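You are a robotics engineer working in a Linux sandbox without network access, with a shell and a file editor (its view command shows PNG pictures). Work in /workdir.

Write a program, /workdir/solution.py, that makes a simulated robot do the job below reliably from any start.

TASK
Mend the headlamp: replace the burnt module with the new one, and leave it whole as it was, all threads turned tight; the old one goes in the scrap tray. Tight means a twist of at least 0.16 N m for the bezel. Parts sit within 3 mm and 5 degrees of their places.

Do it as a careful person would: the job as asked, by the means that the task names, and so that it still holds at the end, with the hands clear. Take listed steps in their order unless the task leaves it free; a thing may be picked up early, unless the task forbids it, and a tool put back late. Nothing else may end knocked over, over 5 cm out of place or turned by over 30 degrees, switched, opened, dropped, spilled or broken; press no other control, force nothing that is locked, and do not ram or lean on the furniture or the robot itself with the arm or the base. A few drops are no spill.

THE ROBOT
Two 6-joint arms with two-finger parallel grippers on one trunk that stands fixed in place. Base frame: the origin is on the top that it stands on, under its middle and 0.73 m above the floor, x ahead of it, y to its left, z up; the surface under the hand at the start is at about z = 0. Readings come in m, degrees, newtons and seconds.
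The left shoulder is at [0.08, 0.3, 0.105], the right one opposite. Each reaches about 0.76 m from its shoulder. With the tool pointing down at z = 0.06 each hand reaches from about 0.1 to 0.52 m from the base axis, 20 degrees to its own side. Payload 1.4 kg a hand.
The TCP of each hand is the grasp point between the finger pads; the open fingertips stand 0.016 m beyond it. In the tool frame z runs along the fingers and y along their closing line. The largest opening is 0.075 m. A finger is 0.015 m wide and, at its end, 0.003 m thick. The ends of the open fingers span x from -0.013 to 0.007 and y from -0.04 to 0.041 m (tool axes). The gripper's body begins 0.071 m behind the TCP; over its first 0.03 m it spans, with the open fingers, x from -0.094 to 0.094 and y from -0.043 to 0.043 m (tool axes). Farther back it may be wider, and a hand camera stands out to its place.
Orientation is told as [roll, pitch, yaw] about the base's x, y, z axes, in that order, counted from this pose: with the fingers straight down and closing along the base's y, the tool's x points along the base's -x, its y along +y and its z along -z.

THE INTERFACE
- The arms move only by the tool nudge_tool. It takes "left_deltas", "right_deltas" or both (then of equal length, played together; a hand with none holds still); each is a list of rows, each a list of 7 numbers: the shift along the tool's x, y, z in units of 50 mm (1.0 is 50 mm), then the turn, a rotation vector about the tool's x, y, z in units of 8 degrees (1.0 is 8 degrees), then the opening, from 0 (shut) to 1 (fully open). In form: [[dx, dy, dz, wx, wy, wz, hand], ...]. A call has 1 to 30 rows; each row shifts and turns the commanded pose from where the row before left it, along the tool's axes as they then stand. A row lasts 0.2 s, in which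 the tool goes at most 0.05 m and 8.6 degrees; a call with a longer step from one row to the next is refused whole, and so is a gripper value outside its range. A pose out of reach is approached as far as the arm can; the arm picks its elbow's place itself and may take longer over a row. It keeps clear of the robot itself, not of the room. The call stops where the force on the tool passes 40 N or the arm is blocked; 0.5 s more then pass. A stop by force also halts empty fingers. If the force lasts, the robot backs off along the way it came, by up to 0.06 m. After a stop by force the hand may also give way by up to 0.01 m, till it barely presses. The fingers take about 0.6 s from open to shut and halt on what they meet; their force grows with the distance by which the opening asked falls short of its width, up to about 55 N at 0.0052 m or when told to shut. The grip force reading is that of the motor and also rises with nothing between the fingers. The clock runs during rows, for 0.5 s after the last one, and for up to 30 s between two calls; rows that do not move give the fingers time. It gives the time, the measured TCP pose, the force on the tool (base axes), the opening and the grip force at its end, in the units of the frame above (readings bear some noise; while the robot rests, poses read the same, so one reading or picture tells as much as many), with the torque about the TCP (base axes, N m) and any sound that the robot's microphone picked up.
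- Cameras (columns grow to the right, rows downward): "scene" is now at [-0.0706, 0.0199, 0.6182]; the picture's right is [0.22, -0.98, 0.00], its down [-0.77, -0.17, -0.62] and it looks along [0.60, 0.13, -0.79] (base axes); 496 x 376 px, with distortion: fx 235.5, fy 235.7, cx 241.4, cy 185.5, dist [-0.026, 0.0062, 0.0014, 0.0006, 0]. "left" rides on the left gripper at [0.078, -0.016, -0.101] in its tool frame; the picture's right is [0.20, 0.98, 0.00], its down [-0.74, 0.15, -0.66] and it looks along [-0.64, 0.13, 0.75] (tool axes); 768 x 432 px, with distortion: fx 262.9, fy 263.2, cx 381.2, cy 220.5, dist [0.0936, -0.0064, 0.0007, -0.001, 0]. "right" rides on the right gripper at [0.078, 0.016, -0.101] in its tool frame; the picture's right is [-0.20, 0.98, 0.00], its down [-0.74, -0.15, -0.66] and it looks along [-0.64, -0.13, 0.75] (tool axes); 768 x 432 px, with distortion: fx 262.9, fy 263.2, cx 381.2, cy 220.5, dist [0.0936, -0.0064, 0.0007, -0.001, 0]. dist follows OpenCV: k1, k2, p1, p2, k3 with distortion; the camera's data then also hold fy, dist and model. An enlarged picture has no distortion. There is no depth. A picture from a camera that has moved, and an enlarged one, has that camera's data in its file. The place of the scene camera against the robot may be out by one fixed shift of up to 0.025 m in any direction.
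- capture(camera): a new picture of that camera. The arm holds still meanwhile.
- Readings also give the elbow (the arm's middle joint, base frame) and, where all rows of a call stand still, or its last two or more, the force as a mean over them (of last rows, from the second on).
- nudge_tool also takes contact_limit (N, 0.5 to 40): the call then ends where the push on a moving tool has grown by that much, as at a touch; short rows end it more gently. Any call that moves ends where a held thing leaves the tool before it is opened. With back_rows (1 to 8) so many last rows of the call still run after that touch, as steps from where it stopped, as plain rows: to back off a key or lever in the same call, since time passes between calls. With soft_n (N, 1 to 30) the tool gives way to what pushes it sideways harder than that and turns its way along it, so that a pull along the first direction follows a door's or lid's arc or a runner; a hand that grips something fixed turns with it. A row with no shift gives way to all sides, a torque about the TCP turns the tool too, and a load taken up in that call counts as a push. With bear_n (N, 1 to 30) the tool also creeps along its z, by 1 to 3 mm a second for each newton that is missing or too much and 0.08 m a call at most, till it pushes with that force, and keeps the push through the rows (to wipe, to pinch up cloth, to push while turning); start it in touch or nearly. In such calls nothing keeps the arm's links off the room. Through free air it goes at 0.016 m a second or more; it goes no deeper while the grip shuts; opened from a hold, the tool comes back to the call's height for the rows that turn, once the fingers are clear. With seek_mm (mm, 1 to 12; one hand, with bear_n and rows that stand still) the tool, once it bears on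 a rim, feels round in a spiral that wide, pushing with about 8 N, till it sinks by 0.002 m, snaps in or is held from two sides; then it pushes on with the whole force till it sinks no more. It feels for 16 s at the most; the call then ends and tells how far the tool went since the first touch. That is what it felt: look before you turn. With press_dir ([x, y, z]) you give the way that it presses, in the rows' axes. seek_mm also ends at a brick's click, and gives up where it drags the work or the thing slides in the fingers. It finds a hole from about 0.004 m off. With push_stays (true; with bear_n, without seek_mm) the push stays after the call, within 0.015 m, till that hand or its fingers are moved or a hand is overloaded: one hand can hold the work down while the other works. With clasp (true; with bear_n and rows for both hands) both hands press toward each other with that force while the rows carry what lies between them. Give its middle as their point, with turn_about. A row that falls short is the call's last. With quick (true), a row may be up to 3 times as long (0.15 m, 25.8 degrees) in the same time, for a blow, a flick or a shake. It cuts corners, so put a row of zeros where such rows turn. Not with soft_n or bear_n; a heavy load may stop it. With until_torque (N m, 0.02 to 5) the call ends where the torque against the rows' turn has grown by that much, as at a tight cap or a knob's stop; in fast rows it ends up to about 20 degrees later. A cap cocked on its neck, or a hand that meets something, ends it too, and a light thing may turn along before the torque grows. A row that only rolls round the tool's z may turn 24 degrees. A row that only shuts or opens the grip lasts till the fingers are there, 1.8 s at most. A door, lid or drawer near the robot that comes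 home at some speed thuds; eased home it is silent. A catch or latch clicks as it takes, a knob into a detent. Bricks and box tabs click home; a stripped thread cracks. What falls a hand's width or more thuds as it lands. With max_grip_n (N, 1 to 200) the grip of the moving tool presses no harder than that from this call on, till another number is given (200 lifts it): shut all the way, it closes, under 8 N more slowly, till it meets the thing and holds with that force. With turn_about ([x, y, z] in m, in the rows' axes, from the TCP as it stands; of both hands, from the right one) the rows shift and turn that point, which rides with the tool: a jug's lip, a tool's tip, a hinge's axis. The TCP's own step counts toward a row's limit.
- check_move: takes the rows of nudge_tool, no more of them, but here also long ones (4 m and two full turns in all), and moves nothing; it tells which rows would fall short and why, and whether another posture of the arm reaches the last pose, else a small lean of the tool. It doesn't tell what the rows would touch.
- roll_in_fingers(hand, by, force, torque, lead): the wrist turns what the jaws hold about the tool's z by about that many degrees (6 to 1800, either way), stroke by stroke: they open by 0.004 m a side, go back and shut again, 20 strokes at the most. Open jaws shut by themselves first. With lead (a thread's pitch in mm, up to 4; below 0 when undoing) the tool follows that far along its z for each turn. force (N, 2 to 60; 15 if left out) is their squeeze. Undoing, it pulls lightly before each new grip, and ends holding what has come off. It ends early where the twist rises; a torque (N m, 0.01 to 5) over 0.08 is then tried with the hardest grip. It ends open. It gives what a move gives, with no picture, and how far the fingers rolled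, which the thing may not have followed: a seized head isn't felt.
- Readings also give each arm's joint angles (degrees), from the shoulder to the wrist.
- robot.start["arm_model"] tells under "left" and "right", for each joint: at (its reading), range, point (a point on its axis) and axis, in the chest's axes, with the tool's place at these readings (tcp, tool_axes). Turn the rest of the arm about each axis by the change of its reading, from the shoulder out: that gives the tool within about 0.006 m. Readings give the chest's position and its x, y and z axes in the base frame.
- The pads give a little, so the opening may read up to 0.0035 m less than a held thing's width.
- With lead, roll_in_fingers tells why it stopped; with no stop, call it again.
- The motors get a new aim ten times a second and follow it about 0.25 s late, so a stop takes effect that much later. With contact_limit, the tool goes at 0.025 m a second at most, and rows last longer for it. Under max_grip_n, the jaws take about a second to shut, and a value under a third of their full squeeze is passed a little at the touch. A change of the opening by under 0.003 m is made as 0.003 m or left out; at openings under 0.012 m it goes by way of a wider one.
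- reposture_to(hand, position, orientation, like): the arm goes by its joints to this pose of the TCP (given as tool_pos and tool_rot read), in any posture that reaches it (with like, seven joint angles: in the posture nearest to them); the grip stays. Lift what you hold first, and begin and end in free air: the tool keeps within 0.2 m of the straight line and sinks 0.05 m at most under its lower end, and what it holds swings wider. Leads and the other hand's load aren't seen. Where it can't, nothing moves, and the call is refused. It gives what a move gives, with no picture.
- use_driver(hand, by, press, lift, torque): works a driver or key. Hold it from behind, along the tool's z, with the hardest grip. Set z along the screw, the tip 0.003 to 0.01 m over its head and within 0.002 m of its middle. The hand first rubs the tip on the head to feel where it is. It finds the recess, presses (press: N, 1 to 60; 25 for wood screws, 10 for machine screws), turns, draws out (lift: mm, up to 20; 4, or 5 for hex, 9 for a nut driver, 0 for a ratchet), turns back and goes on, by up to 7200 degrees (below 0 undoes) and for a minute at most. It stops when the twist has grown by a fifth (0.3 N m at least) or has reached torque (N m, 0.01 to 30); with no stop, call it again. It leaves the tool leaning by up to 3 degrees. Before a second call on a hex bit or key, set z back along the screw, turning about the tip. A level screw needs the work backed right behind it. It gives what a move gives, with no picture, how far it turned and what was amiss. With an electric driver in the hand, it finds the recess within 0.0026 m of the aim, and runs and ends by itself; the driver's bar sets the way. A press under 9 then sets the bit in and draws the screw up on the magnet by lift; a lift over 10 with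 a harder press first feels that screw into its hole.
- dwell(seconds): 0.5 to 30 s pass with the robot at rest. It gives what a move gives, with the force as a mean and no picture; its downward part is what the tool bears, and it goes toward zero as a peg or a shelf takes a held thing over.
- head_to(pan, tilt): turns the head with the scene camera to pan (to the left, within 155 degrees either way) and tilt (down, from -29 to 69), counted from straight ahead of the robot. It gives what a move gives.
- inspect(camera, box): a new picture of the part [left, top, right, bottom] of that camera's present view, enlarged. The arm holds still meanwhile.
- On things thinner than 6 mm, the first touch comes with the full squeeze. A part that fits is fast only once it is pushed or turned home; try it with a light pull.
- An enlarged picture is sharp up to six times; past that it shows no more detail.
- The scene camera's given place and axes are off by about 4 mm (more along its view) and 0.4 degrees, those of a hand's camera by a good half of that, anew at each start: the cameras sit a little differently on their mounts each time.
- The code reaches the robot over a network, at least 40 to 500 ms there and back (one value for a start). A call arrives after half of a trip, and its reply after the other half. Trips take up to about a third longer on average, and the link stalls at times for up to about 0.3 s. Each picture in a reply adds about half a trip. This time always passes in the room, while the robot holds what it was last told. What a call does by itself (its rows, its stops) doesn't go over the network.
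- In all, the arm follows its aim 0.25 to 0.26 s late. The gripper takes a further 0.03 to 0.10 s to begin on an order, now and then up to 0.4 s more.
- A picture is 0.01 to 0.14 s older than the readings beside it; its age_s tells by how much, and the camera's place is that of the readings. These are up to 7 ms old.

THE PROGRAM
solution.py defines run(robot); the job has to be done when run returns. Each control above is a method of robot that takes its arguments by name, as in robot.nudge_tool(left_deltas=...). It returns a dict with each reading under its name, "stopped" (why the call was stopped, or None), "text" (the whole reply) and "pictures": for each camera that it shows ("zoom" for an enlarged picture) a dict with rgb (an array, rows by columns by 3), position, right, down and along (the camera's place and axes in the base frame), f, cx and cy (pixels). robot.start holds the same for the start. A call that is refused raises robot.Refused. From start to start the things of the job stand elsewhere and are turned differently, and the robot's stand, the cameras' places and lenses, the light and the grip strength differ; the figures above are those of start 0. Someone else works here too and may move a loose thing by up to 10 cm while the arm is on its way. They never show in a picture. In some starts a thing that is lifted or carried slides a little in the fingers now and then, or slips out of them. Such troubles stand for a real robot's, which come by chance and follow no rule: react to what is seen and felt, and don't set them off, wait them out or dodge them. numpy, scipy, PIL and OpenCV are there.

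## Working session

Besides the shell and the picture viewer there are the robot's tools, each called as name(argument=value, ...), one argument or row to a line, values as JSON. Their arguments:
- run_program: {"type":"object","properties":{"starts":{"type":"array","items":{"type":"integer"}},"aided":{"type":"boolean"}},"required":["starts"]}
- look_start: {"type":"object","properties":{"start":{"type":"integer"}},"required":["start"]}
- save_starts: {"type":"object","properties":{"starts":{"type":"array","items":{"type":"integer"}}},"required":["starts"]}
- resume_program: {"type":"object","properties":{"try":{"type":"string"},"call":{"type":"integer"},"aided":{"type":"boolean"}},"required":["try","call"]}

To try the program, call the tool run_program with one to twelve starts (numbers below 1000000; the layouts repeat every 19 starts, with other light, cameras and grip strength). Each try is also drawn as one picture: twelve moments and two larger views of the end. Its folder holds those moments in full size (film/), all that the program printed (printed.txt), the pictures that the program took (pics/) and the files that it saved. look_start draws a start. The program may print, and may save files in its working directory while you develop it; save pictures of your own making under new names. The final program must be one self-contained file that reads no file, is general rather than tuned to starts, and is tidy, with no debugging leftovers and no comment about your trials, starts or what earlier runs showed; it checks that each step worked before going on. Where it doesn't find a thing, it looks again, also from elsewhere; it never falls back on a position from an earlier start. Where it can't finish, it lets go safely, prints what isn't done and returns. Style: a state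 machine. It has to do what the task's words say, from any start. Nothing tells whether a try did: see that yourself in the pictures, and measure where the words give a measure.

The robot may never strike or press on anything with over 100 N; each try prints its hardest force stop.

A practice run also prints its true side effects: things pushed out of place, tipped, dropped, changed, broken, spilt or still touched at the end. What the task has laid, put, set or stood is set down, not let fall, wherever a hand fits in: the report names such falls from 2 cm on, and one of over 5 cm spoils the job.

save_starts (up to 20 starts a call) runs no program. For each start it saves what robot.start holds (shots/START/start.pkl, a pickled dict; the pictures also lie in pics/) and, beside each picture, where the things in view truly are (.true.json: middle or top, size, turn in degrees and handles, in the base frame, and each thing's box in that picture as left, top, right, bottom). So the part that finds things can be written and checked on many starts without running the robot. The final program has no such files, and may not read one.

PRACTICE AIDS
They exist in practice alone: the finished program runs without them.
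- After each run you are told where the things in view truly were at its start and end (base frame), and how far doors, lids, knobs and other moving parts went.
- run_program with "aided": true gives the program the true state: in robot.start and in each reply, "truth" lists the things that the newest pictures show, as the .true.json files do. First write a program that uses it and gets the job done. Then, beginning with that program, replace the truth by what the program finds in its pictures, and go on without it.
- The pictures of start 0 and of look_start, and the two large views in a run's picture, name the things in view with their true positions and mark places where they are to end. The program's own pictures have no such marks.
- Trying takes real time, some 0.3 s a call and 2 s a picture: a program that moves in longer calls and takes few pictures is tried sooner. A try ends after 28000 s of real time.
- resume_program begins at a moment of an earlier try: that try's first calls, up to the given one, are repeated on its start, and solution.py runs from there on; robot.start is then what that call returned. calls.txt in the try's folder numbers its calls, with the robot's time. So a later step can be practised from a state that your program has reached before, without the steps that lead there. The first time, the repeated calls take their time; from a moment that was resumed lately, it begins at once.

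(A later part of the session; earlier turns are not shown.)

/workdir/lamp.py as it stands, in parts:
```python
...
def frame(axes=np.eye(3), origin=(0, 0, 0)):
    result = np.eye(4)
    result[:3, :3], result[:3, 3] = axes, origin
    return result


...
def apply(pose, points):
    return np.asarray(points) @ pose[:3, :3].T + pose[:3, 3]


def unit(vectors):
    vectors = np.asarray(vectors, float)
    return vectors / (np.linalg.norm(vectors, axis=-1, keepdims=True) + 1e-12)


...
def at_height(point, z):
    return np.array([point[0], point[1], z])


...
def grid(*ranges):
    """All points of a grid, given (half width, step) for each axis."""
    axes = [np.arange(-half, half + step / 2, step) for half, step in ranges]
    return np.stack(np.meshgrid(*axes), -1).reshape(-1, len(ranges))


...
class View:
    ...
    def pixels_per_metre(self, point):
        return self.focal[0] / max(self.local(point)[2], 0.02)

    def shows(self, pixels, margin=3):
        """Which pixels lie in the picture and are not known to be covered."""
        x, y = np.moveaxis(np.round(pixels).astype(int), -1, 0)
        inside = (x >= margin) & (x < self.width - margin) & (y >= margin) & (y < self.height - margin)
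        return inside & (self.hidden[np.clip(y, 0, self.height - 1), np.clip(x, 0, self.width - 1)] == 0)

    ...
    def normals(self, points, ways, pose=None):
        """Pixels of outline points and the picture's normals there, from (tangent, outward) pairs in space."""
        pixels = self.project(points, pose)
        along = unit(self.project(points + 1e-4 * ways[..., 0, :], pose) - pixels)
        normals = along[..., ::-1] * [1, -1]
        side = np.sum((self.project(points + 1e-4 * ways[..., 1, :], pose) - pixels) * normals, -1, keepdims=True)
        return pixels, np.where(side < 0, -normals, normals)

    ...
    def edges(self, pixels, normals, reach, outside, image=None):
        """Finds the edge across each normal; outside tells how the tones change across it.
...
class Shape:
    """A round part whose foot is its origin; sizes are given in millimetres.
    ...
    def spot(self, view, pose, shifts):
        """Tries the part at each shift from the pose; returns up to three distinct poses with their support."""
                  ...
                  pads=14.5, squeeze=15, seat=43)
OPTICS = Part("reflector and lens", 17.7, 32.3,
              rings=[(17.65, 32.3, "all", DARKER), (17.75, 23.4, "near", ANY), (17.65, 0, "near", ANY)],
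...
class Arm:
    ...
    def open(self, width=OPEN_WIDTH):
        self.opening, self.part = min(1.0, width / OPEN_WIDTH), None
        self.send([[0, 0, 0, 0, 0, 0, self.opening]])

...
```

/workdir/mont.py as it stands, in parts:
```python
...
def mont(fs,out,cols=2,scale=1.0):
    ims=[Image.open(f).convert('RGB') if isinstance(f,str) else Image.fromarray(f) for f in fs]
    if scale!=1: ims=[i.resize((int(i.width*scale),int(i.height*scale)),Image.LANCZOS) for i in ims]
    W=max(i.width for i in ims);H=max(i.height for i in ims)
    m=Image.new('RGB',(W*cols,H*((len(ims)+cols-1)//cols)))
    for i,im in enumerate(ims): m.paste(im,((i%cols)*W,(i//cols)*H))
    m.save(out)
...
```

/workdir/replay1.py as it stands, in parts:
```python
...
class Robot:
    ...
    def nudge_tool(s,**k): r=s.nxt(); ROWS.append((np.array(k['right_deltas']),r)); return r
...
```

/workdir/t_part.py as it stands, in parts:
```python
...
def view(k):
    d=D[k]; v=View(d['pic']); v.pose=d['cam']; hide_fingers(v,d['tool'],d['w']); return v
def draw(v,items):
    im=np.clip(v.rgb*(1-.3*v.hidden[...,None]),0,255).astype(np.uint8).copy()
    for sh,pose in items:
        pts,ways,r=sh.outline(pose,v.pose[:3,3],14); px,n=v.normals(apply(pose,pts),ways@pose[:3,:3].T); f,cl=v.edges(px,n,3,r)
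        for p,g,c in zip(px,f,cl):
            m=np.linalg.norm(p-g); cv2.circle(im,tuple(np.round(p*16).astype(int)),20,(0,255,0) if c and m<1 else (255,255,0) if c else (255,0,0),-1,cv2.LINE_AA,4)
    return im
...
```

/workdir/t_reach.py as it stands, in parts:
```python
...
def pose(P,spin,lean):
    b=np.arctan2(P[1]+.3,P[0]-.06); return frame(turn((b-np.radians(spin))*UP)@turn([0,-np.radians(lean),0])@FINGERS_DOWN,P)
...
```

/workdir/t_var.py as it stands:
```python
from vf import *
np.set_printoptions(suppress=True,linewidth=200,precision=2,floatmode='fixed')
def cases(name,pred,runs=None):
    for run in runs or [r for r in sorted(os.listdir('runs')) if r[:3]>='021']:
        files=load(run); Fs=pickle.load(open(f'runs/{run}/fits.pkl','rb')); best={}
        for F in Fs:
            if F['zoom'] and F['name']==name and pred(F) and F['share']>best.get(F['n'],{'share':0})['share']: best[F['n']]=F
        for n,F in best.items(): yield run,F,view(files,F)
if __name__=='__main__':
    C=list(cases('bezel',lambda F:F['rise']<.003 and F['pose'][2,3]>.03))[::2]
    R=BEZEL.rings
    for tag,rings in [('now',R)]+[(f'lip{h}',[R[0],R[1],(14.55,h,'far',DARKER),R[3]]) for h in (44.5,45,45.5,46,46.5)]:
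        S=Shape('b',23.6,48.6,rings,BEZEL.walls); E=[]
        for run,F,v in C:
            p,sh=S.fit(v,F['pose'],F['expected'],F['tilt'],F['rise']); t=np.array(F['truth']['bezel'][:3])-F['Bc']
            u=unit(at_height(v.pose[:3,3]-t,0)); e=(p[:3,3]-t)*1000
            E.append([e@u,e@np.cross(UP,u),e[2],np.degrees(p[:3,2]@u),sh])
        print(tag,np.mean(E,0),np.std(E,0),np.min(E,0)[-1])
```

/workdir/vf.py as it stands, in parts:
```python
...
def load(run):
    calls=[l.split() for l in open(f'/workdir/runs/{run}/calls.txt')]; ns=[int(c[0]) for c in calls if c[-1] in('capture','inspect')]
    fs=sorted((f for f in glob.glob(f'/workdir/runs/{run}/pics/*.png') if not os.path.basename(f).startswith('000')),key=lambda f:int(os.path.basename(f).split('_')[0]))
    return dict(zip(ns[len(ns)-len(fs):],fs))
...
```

View /workdir/pics/m.png

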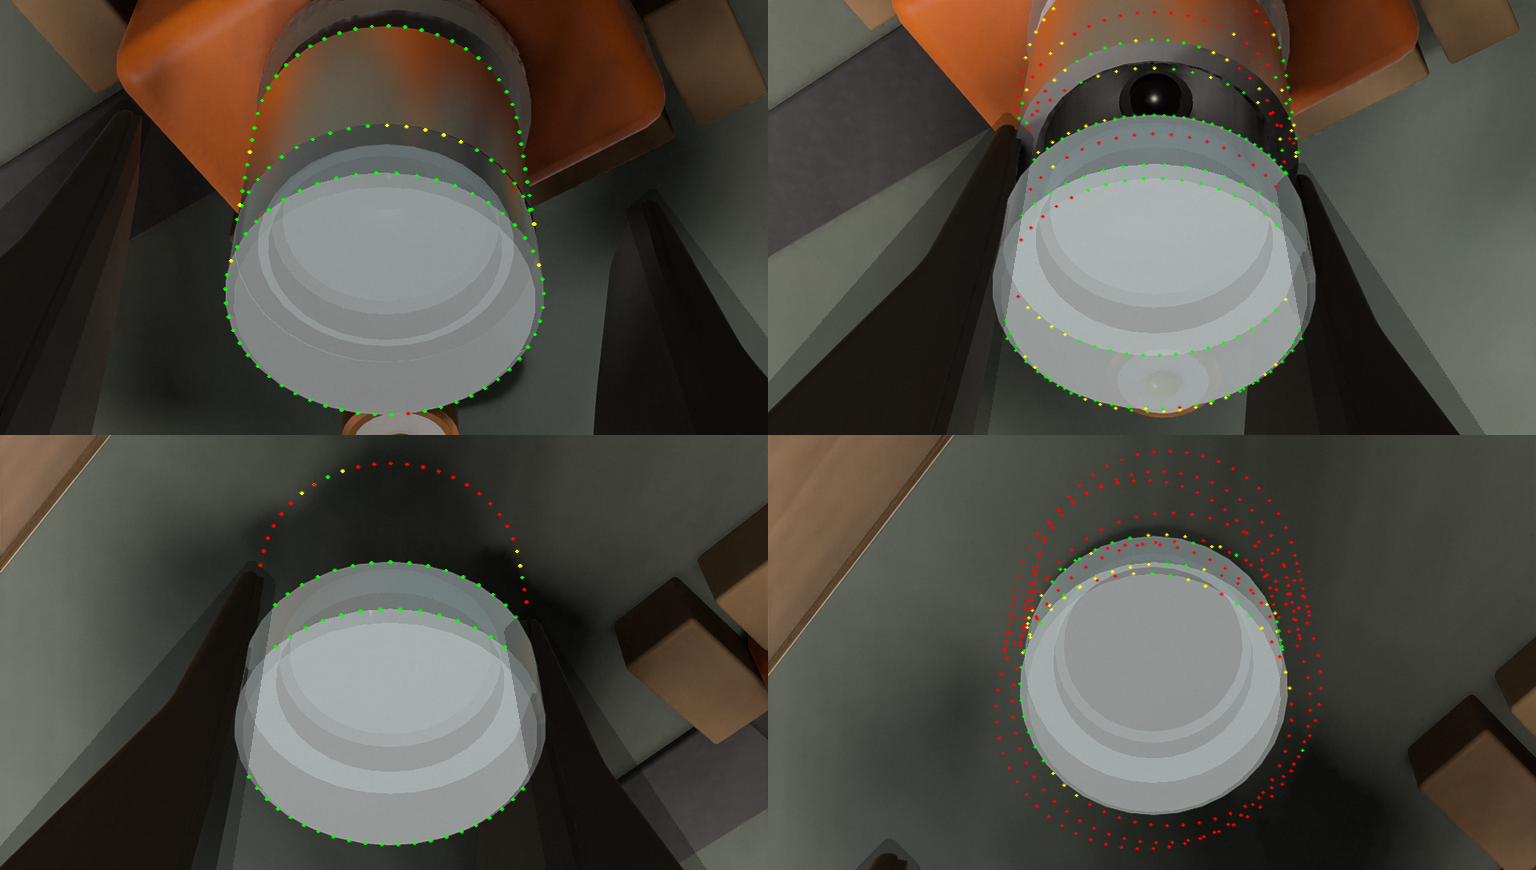

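```bash
cd /workdir && python3 - <<'P'
import re,os,collections
for run in sorted(os.listdir('runs')):
    if run[:3]<'021': continue
    cur={}; ds=collections.Counter(); last=None
    rows=collections.defaultdict(dict)
    for l in open(f'runs/{run}/dbg.txt'):
        m=re.match(r'\[(\d+) .*TRUTH (reflector|lens) \[(.*?)\]',l)
        if m: rows[int(m[1])][m[2]]=[float(x) for x in m[3].split()]
    for n,r in rows.items():
        if len(r)==2: ds[round(r['lens'][2]-r['reflector'][2])]+=1
    print(run,dict(ds))
P
sed -n 125,135p runs/022_start18/calls.txt
cat > solution.py <<'P'
def run(robot):
    def show(tag,r):
        t={x['name']:x for x in r.get('truth') or []}
        print(tag,r['clock'],r['left_tool_pos'],r['left_gripper_width'],r['left_gripper_force'],r['stopped'],[(k,t[k]['foot_top_z'],t[k]['tilt']) for k in ('reflector','lens') if k in t])
    show('close',robot.nudge_tool(left_deltas=[[0,0,0,0,0,0,0]],max_grip_n=35))
    for i in range(14):
        show('up',robot.nudge_tool(left_deltas=[[0,0,-0.06,0,0,0,0]]))
P
```

```text
021_start10 {}
021_start13 {}
021_start18 {}
021_start2 {17: 15}
021_start3 {17: 10, 18: 1}
021_start6 {17: 7, 18: 1}
022_start0 {17: 13, 18: 2}
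022_start1 {17: 30}
022_start10 {17: 12}
022_start13 {17: 14}
022_start14 {17: 14, 18: 1}
022_start16 {17: 24}
022_start18 {17: 1, 32: 1, 86: 1, 47: 1}
022_start4 {17: 13}
022_start5 {17: 7, 16: 2, 19: 2, 18: 5}
022_start7 {17: 17}
022_start8 {17: 14}
022_start9 {17: 33}
125 208.3 s capture
126 208.4 s inspect
127 211.3 s nudge_tool
128 211.4 s capture
129 211.6 s inspect
130 214.5 s nudge_tool
131 215.5 s nudge_tool
132 215.5 s capture
133 215.7 s inspect
134 217.3 s nudge_tool
135 218.8 s nudge_tool
```

resume_program(
  try="022_start18",
  call=129,
  aided=true,
)

```text
start 18: the program ran to its end; ended at 224 s after 15 calls; force stops 0; side effects: lamp reflector is still touched; lamp lens is still touched; picture: runs/023_start18/film.png
truly, at the start (base frame, m): new module middle [0.394, 0.005, 0.023], turned 124.0 degrees; lens middle [0.32, 0.05, 0.08], turned -90.0 degrees; bezel middle [0.32, 0.05, 0.067], turned -90.0 degrees; scrap tray top [0.415, 0.235, 0.016], turned -90.0 degrees; scrap tray middle [0.415, 0.235, 0.022], turned -90.0 degrees; headlamp board middle [0.365, 0.05, 0.012], turned -90.0 degrees; headlamp body middle [0.319, 0.05, 0.031], turned -90.0 degrees; headlamp leaflet middle [0.633, 0.05, 0.133], turned -90.0 degrees
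truly, at the end (base frame, m): new module middle [0.394, 0.005, 0.023], turned 124.0 degrees; reflector middle [0.321, 0.048, 0.093], turned -90.0 degrees; lens middle [0.32, 0.049, 0.122], turned -88.0 degrees; bezel middle [0.24, 0.131, 0.036], turned -29.0 degrees; burnt module middle [0.319, 0.049, 0.054], turned -89.0 degrees; scrap tray top [0.415, 0.235, 0.016], turned -90.0 degrees; headlamp body middle [0.319, 0.05, 0.031], turned -89.0 degrees; headlamp board middle [0.365, 0.05, 0.012], turned -90.0 degrees; scrap tray middle [0.415, 0.235, 0.022], turned -90.0 degrees; headlamp leaflet middle [0.633, 0.05, 0.133], turned -90.0 degrees
close 213.6 [0.3194, 0.0466, 0.079] 0.0335 33.1 None [('reflector', [0.055, 0.078], 0), ('lens', [0.072, 0.088], 0)]
up 214.4 [0.3197, 0.0459, 0.0819] 0.0335 33.8 None [('reflector', [0.058, 0.081], 0), ('lens', [0.075, 0.091], 0)]
up 215.2 [0.3198, 0.0462, 0.0838] 0.0335 34.1 None [('reflector', [0.06, 0.083], 0), ('lens', [0.076, 0.093], 0)]
up 215.9 [0.3198, 0.0464, 0.0866] 0.0335 33.4 None [('reflector', [0.062, 0.085], 0), ('lens', [0.079, 0.096], 0)]
up 216.7 [0.32, 0.0462, 0.09] 0.0335 33.8 None [('reflector', [0.066, 0.089], 0), ('lens', [0.083, 0.099], 0)]
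up 217.5 [0.3194, 0.0466, 0.0921] 0.0335 33.8 None [('reflector', [0.068, 0.091], 0), ('lens', [0.085, 0.101], 0)]
up 218.2 [0.3184, 0.0467, 0.094] 0.0346 0.1 None [('reflector', [0.055, 0.078], 0), ('lens', [0.087, 0.103], 0)]
up 219.0 [0.3192, 0.0464, 0.0964] 0.0334 33.6 None [('reflector', [0.057, 0.081], 0), ('lens', [0.089, 0.105], 0)]
up 219.8 [0.3201, 0.0458, 0.1008] 0.0334 32.9 None [('reflector', [0.062, 0.085], 0), ('lens', [0.093, 0.11], 0)]
up 220.5 [0.3199, 0.0465, 0.1033] 0.0334 33.5 None [('reflector', [0.064, 0.088], 0), ('lens', [0.096, 0.112], 0)]
up 221.3 [0.3196, 0.0465, 0.1063] 0.0334 32.7 None [('reflector', [0.067, 0.09], 0), ('lens', [0.099, 0.115], 0)]
up 222.1 [0.32, 0.0463, 0.1103] 0.0334 33.4 None [('reflector', [0.071, 0.095], 0), ('lens', [0.103, 0.119], 0)]
up 222.9 [0.3198, 0.0465, 0.1131] 0.0334 33.0 None [('reflector', [0.074, 0.097], 0), ('lens', [0.106, 0.122], 0)]
up 223.6 [0.3203, 0.0466, 0.1165] 0.0334 33.2 None [('reflector', [0.077, 0.101], 1), ('lens', [0.109, 0.126], 0)]
up 224.4 [0.32, 0.0463, 0.1205] 0.0334 33.2 None [('reflector', [0.081, 0.105], 1), ('lens', [0.113, 0.13], 1)]
```

```bash
cd /workdir
cat > t_nm.py <<'P'
from t_var import *
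def truth_of(F,name): return np.array(F['truth'][name][:3])-F['Bc']
C=[c for c in cases('new module',lambda F:True,[r for r in sorted(os.listdir('runs')) if r[:3] in('021','022')])]
print(len(C))
low=sorted(C,key=lambda c:c[1]['share'])
for run,F,v in low[:14]: print(run,F['n'],round(F['share'],2),(F['pose'][:3,3]-truth_of(F,'new module'))*1000,round(F['pose'][2,3]*1000),F['tilt'])
seated=[c for c in C if abs(c[1]['pose'][2,3]-.044)<.003]
ims=[draw(v,NEW_MODULE,F['pose']) for run,F,v in [low[0],low[5],low[9],low[13],seated[0],seated[5]]]
mont(ims,'pics/m.png',2)
P
python3 t_nm.py
```

```text
152
022_start13 181 0.3 [1.29 0.14 0.18] 43 0.08
022_start10 216 0.31 [ 0.98 -0.27 -0.32] 43 0.08
022_start10 196 0.31 [0.75 1.34 0.29] 43 0.08
022_start10 203 0.32 [ 3.61 -2.13 -2.74] 40 0.08
022_start13 178 0.32 [ 3.57 -1.32 -1.77] 57 0.08
022_start10 226 0.33 [-1.63  0.05  1.00] 44 0.08
022_start10 193 0.33 [ 1.81 -0.22 -0.69] 42 0.08
022_start10 213 0.33 [ 0.74  0.96 -0.17] 43 0.08
022_start10 206 0.34 [0.96 1.24 0.12] 43 0.08
022_start10 223 0.35 [ 0.91  0.68 -0.26] 43 0.08
022_start13 175 0.35 [ 2.81 -0.50 -0.66] 59 0.08
022_start10 185 0.42 [ 3.45 -1.28 -2.41] 68 0.08
022_start18 180 0.46 [0.91 0.57 1.07] 13 0.01
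022_start18 191 0.48 [1.20 0.09 0.42] 12 0.01
```

View /workdir/pics/m.png

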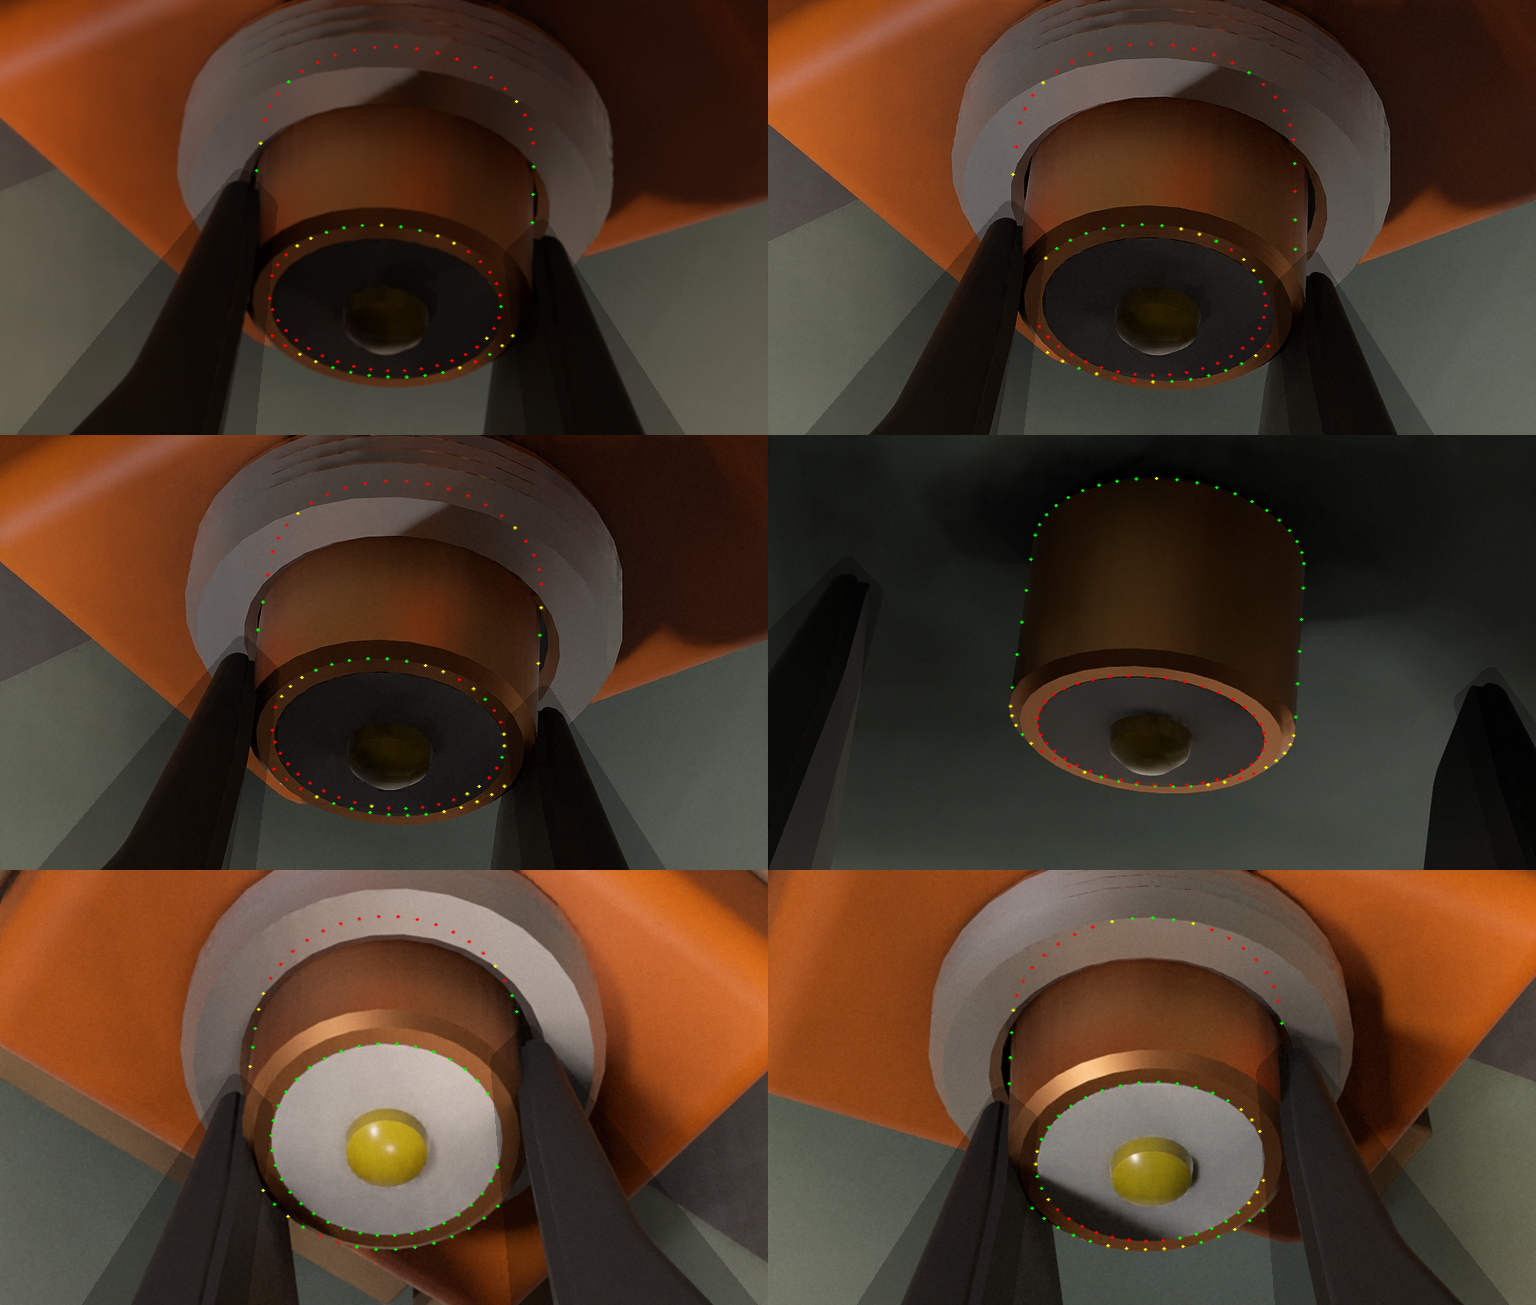

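```bash
cd /workdir && cat > t_nm.py <<'P'
from t_var import *
def truth_of(F,name): return np.array(F['truth'][name][:3])-F['Bc']
C=[c for c in cases('new module',lambda F:True,[r for r in sorted(os.listdir('runs')) if r[:3] in('021','022')])]
class Sunk(Shape):
    def outline(s,pose,eye,count):
        o=super().outline(pose,eye,count)
        keep=~((pose[2,3]>.035)&(pose[2,3]+o[0][:,2]<.050))
        return [a[keep] for a in o]
disc=(9.7,17.4,'all',REDDER); foot=(12.1,0,'near',ANY); W=[(12.15,2,15,ANY)]
V={'A':[(12.1,16.35,'far',ANY),disc,foot],
   'B':[(12.1,16.35,'all',ANY),disc,foot],
   'C':[(12.1,16.35,'near',ANY),(11.5,17.2,'far',ANY),disc,foot],
   'D':[(12.1,16.35,'near',ANY),(11.3,17.4,'all',ANY),disc,foot],
   'E':[(12.1,16.35,'near',ANY),disc,foot],
   'F':[(12.1,16.35,'near',ANY),(11.8,16.9,'far',ANY),disc,foot]}
for tag,rings in V.items():
    S=Sunk('m',12.2,18,rings,W); G={}
    for run,F,v in C:
        t=truth_of(F,'new module'); p,sh=S.fit(v,frame(origin=t),F['expected'],F['tilt'],F['rise'])
        u=unit(at_height(v.pose[:3,3]-t,0)); e=(p[:3,3]-t)*1000; d=np.linalg.norm(v.pose[:3,3]-t)
        key=('held' if F['tilt']>.05 else 'free')+('-seat' if abs(t[2]-.044)<.004 else '')+('-far' if d>.16 else '')
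        G.setdefault(key,[]).append([e@u,e@np.cross(UP,u),e[2],np.degrees(p[:3,2]@u),sh])
    for k,E in sorted(G.items()): print(tag,k.ljust(14),len(E),np.mean(E,0),np.std(E,0),'min',np.min(E,0)[-1].round(2))
P
python3 t_nm.py
```

```text
A free           28 [-0.51 -0.31  0.42 -0.11  0.94] [0.40 0.48 0.27 0.14 0.12] min 0.38
A free-far       23 [-0.69 -0.32 -0.11 -0.12  0.90] [0.50 0.43 0.42 0.08 0.22] min 0.2
A free-seat      1 [-0.28 -0.21  0.58  0.13  0.96] [0.00 0.00 0.00 0.00 0.00] min 0.96
A free-seat-far  12 [-0.54 -0.12  0.05 -0.01  0.98] [0.35 0.33 0.20 0.07 0.02] min 0.92
A held           55 [0.58 0.05 1.48 1.03 0.55] [2.24 1.05 1.47 2.14 0.28] min 0.12
A held-seat      33 [-0.56 -0.40  0.93  0.83  0.62] [1.49 0.89 1.01 1.39 0.33] min 0.11
B free           28 [-0.56 -0.28  0.41  0.08  0.94] [0.39 0.46 0.32 0.10 0.14] min 0.26
B free-far       23 [-0.71 -0.32 -0.01  0.08  0.95] [0.51 0.45 0.39 0.09 0.17] min 0.16
B free-seat      1 [-0.03 -0.20  0.79  0.21  0.97] [0.00 0.00 0.00 0.00 0.00] min 0.97
B free-seat-far  12 [-0.38 -0.13  0.29  0.03  0.97] [0.34 0.33 0.18 0.05 0.01] min 0.93
B held           55 [1.81 0.40 2.18 0.90 0.41] [2.36 1.29 1.68 1.96 0.27] min 0.1
B held-seat      33 [1.52 0.09 2.00 0.77 0.52] [2.44 0.93 1.50 1.57 0.29] min 0.17
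C free           28 [-0.63 -0.26  0.30  0.06  0.86] [0.49 0.44 0.44 0.08 0.16] min 0.28
C free-far       23 [-0.61 -0.32 -0.00  0.05  0.80] [0.56 0.40 0.54 0.10 0.21] min 0.19
C free-seat      1 [-0.02 -0.21  0.73  0.06  0.77] [0.00 0.00 0.00 0.00 0.00] min 0.77
C free-seat-far  12 [-0.34 -0.14  0.39  0.05  0.85] [0.35 0.33 0.21 0.03 0.01] min 0.84
C held           55 [1.45 0.32 1.95 0.92 0.42] [2.33 1.30 1.61 2.12 0.26] min 0.11
C held-seat      33 [1.24 0.12 1.72 0.11 0.50] [1.98 1.00 1.30 1.43 0.28] min 0.17
D free           28 [-0.54 -0.08  0.10 -0.07  0.70] [0.34 0.35 0.39 0.15 0.23] min 0.27
D free-far       23 [-0.68 -0.31 -0.32 -0.15  0.72] [0.54 0.37 0.50 0.13 0.23] min 0.2
D free-seat      1 [-0.39 -0.19  0.43  0.12  0.74] [0.00 0.00 0.00 0.00 0.00] min 0.74
D free-seat-far  12 [-0.53 -0.14  0.09  0.02  0.75] [0.39 0.33 0.29 0.06 0.03] min 0.69
D held           55 [2.49 0.43 2.58 1.35 0.35] [2.43 1.36 1.82 2.18 0.19] min 0.11
D held-seat      33 [3.01 0.04 2.74 0.61 0.40] [2.19 1.01 1.54 1.70 0.18] min 0.14
E free           28 [-0.55 -0.28  0.43  0.07  0.96] [0.35 0.45 0.24 0.09 0.12] min 0.37
E free-far       23 [-0.78 -0.31 -0.02  0.10  0.98] [0.56 0.45 0.41 0.09 0.01] min 0.95
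E free-seat      1 [-0.07 -0.21  0.73  0.16  0.97] [0.00 0.00 0.00 0.00 0.00] min 0.97
E free-seat-far  12 [-0.36 -0.14  0.29 -0.03  0.99] [0.34 0.33 0.20 0.06 0.01] min 0.97
E held           55 [2.38 0.47 2.07 0.77 0.38] [2.53 1.14 1.61 2.17 0.30] min 0.11
E held-seat      33 [2.45 0.36 2.00 0.45 0.36] [1.89 1.36 1.41 1.26 0.27] min 0.11
F free           28 [-0.62 -0.28  0.32  0.06  0.90] [0.48 0.46 0.43 0.08 0.12] min 0.28
F free-far       23 [-0.72 -0.32 -0.08  0.05  0.88] [0.55 0.45 0.48 0.09 0.14] min 0.23
F free-seat      1 [ 0.08 -0.21  0.78 -0.04  0.90] [0.00 0.00 0.00 0.00 0.00] min 0.9
F free-seat-far  12 [-0.27 -0.14  0.40 -0.11  0.91] [0.34 0.32 0.18 0.04 0.02] min 0.87
F held           55 [1.58 0.30 1.92 0.84 0.41] [2.34 1.24 1.70 1.92 0.26] min 0.13
F held-seat      33 [1.19 0.12 1.59 0.13 0.49] [2.31 0.99 1.59 1.58 0.29] min 0.17
```

```bash
cd /workdir && cat > t_pipe.py <<'P'
from t_var import *
def pairs(name,runs,pred=lambda F:True):
    """(run, zoom record, wide view, zoom view) of each measurement of the shape"""
    for run in runs:
        if not os.path.exists(f'runs/{run}/fits.pkl'): continue
        files=load(run); Fs=[F for F in pickle.load(open(f'runs/{run}/fits.pkl','rb')) if F['name']==name]; best={}
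        for Fw,Fz in zip(Fs[::2],Fs[1::2]):
            if Fz['share']>best.get(Fz['n'],(0,{'share':-1}))[1]['share']: best[Fz['n']]=(Fw,Fz)
        for Fw,Fz in best.values():
            if pred(Fz): yield run,Fz,view(files,Fw),view(files,Fz)
def RUNS(*p): return [r for r in sorted(os.listdir('runs')) if r[:3] in p]
def pipe(S,F,w,z,reach=.005,rise=None):
    held=F['tilt']>.05; ex=F['expected']
    reach=max(reach,np.abs(F['pose'][:2,3]-ex[:2,3]).max()+.002)
    spots=S.spot(w,ex,grid((reach,.001),(reach,.001),(rise or (.006 if held else .003),.001)))
    fits=[S.fit(z,S.fit(w,p,ex,F['tilt'],F['rise'])[0],ex,F['tilt'],F['rise']) for p,_ in spots]
    return max(fits,key=lambda f:f[1],default=(ex,0))
def truth_of(F,name): return np.array(F['truth'][name][:3])-F['Bc']
def report(tag,S,C,name,seat):
    G={}
    for run,F,w,z in C:
        t=truth_of(F,name); p,sh=pipe(S,F,w,z)
        u=unit(at_height(z.pose[:3,3]-t,0)); e=(p[:3,3]-t)*1000; d=np.linalg.norm(z.pose[:3,3]-t)
        key=('held' if F['tilt']>.05 else 'free')+('-seat' if abs(t[2]-seat)<.004 else '')+('-far' if d>.16 else '')
        G.setdefault(key,[]).append([e@u,e@np.cross(UP,u),e[2],np.degrees(p[:3,2]@u),sh])
    for k,E in sorted(G.items()): print(tag,k.ljust(14),len(E),np.mean(E,0),np.std(E,0),'min',np.min(E,0)[-1].round(2))
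P
cat > t_nm.py <<'P'
from t_pipe import *
C=list(pairs('new module',RUNS('021','022')))
class Sunk(Shape):
    def outline(s,pose,eye,count):
        o=super().outline(pose,eye,count)
        keep=~((pose[2,3]>.035)&(pose[2,3]+o[0][:,2]<.050))
        return [a[keep] for a in o]
disc=(9.7,17.4,'all',REDDER); foot=(12.1,0,'near',ANY); W=[(12.15,2,15,ANY)]
V={'A':[(12.1,16.35,'far',ANY),disc,foot],
   'B':[(12.1,16.35,'all',ANY),disc,foot],
   'E':[(12.1,16.35,'near',ANY),disc,foot]}
for tag,rings in V.items(): report(tag,Sunk('m',12.2,18,rings,W),C,'new module',.044)
P
time python3 t_nm.py
```

```text
A free           28 [-0.56 -0.31  0.40 -0.12  0.96] [0.35 0.49 0.24 0.12 0.05] min 0.87
A free-far       23 [-0.81 -0.31 -0.15 -0.11  0.98] [0.56 0.45 0.43 0.09 0.01] min 0.96
A free-seat      1 [-0.27 -0.21  0.59  0.13  0.96] [0.00 0.00 0.00 0.00 0.00] min 0.96
A free-seat-far  12 [-0.54 -0.12  0.05 -0.01  0.98] [0.35 0.33 0.20 0.07 0.02] min 0.92
A held           55 [-0.61 -0.13  0.55  0.05  0.94] [0.55 0.50 0.35 0.65 0.05] min 0.74
A held-seat      33 [-0.78 -0.44  0.26  0.77  0.93] [0.59 0.51 0.44 0.91 0.06] min 0.82
B free           28 [-0.54 -0.31  0.46  0.09  0.96] [0.36 0.49 0.23 0.10 0.04] min 0.86
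B free-far       23 [-0.76 -0.31 -0.03  0.09  0.98] [0.56 0.45 0.42 0.10 0.01] min 0.97
B free-seat      1 [-0.02 -0.20  0.79  0.21  0.97] [0.00 0.00 0.00 0.00 0.00] min 0.97
B free-seat-far  12 [-0.38 -0.13  0.29  0.03  0.97] [0.34 0.33 0.18 0.05 0.01] min 0.94
B held           55 [-0.60 -0.14  0.59  0.17  0.95] [0.55 0.50 0.35 0.50 0.04] min 0.83
B held-seat      33 [-0.81 -0.46  0.26  0.58  0.95] [0.48 0.53 0.20 0.42 0.04] min 0.87
E free           28 [-0.58 -0.31  0.41  0.08  0.99] [0.37 0.49 0.22 0.08 0.01] min 0.93
E free-far       23 [-0.78 -0.31 -0.02  0.10  0.98] [0.56 0.45 0.41 0.09 0.01] min 0.95
E free-seat      1 [-0.07 -0.21  0.73  0.16  0.97] [0.00 0.00 0.00 0.00 0.00] min 0.97
E free-seat-far  12 [-0.36 -0.14  0.30 -0.03  0.99] [0.34 0.33 0.20 0.06 0.01] min 0.97
E held           55 [-0.60 -0.13  0.57  0.14  0.99] [0.56 0.50 0.35 0.50 0.01] min 0.93
E held-seat      33 [-0.71 -0.44  0.30  0.47  0.99] [0.47 0.52 0.21 0.38 0.01] min 0.97
real	0m44.212s
user	0m41.378s
sys	0m2.865s
```

```bash
cd /workdir && cat > t_op.py <<'P'
from t_pipe import *
C=list(pairs('reflector and lens',RUNS('021','022')))
def share(S,v,pose):
    reach=max(2,v.pixels_per_metre(pose[:3,3])/1000*.5)
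    pts,ways,o=S.outline(pose,v.pose[:3,3],14); px,n=v.normals(apply(pose,pts),ways@pose[:3,:3].T); f,c=v.edges(px,n,reach,o)
    return (c&(np.linalg.norm(f-px,axis=1)<reach/2)).sum()/max(1,v.shows(px).sum()),int(v.shows(px).sum())
parts=[Shape('x',17.7,32,[r]) for r in OPTICS.rings]+[Shape('x',17.7,32,[],OPTICS.walls)]
R=[]
for run,F,w,z in C:
    R.append((run,F['n'],F['tilt']>.05,F['share'],[share(S,z,F['pose']) for S in parts],F['pose'][2,3]))
for held in (True,False):
    Q=[r for r in R if r[2]==held]; print(held,len(Q))
    for k in (2,3):
        for r in sorted(Q,key=lambda r:r[4][k][0])[:7]: print('  ',k,r[0],r[1],round(r[3],2),[(round(a,2),b) for a,b in np.array(r[4]).tolist()],round(r[5]*1000))
P
time python3 t_op.py
```

```text
True 86
   2 022_start18 137 0.68 [(1.0, 61.0), (1.0, 27.0), (0.17, 40.0), (0.5, 8.0)] 27
   2 022_start18 133 0.7 [(0.94, 64.0), (1.0, 27.0), (0.23, 40.0), (0.5, 8.0)] 69
   2 022_start9 133 0.86 [(1.0, 62.0), (0.93, 28.0), (0.75, 40.0), (0.78, 9.0)] 30
   2 022_start16 135 0.81 [(1.0, 69.0), (0.48, 27.0), (0.76, 41.0), (0.22, 9.0)] 28
   2 022_start7 141 0.86 [(1.0, 72.0), (1.0, 27.0), (0.76, 41.0), (0.0, 5.0)] 27
   2 022_start14 195 0.82 [(1.0, 63.0), (0.81, 27.0), (0.88, 40.0), (0.0, 7.0)] 69
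   2 022_start9 210 0.85 [(1.0, 64.0), (0.89, 28.0), (0.9, 40.0), (0.1, 10.0)] 69
   3 022_start1 219 0.89 [(1.0, 65.0), (0.86, 28.0), (0.9, 41.0), (0.0, 6.0)] 69
   3 022_start14 195 0.82 [(1.0, 63.0), (0.81, 27.0), (0.88, 40.0), (0.0, 7.0)] 69
   3 022_start16 215 0.88 [(1.0, 66.0), (1.0, 29.0), (0.93, 40.0), (0.0, 9.0)] 68
   3 022_start7 141 0.86 [(1.0, 72.0), (1.0, 27.0), (0.76, 41.0), (0.0, 5.0)] 27
   3 022_start9 210 0.85 [(1.0, 64.0), (0.89, 28.0), (0.9, 40.0), (0.1, 10.0)] 69
   3 022_start16 135 0.81 [(1.0, 69.0), (0.48, 27.0), (0.76, 41.0), (0.22, 9.0)] 28
   3 022_start18 133 0.7 [(0.94, 64.0), (1.0, 27.0), (0.23, 40.0), (0.5, 8.0)] 69
False 97
   2 022_start18 143 0.12 [(0.13, 95.0), (0.42, 40.0), (0.0, 40.0), (0.0, 28.0)] 12
   2 022_start13 114 0.79 [(0.97, 95.0), (1.0, 40.0), (0.55, 40.0), (0.79, 28.0)] 54
   2 022_start13 189 0.8 [(0.98, 95.0), (1.0, 40.0), (0.7, 40.0), (0.64, 28.0)] 11
   2 022_start10 138 0.8 [(0.99, 95.0), (0.72, 40.0), (0.78, 40.0), (0.75, 28.0)] 12
   2 022_start13 133 0.85 [(0.99, 95.0), (1.0, 40.0), (0.78, 40.0), (0.82, 28.0)] 11
   2 022_start5 228 0.9 [(1.0, 95.0), (1.0, 40.0), (0.82, 40.0), (0.89, 28.0)] 12
   2 022_start10 269 0.81 [(1.0, 95.0), (0.65, 40.0), (0.85, 40.0), (0.61, 28.0)] 12
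   3 022_start18 143 0.12 [(0.13, 95.0), (0.42, 40.0), (0.0, 40.0), (0.0, 28.0)] 12
   3 021_start2 211 0.83 [(0.78, 95.0), (0.95, 42.0), (0.93, 42.0), (0.61, 28.0)] 12
   3 022_start10 269 0.81 [(1.0, 95.0), (0.65, 40.0), (0.85, 40.0), (0.61, 28.0)] 12
   3 022_start13 189 0.8 [(0.98, 95.0), (1.0, 40.0), (0.7, 40.0), (0.64, 28.0)] 11
   3 022_start16 211 0.83 [(0.97, 95.0), (0.95, 40.0), (0.97, 40.0), (0.68, 28.0)] 12
   3 022_start9 201 0.92 [(1.0, 95.0), (1.0, 40.0), (1.0, 40.0), (0.68, 28.0)] 11
   3 022_start10 138 0.8 [(0.99, 95.0), (0.72, 40.0), (0.78, 40.0), (0.75, 28.0)] 12
real	0m7.070s
user	0m5.127s
sys	0m1.768s
```

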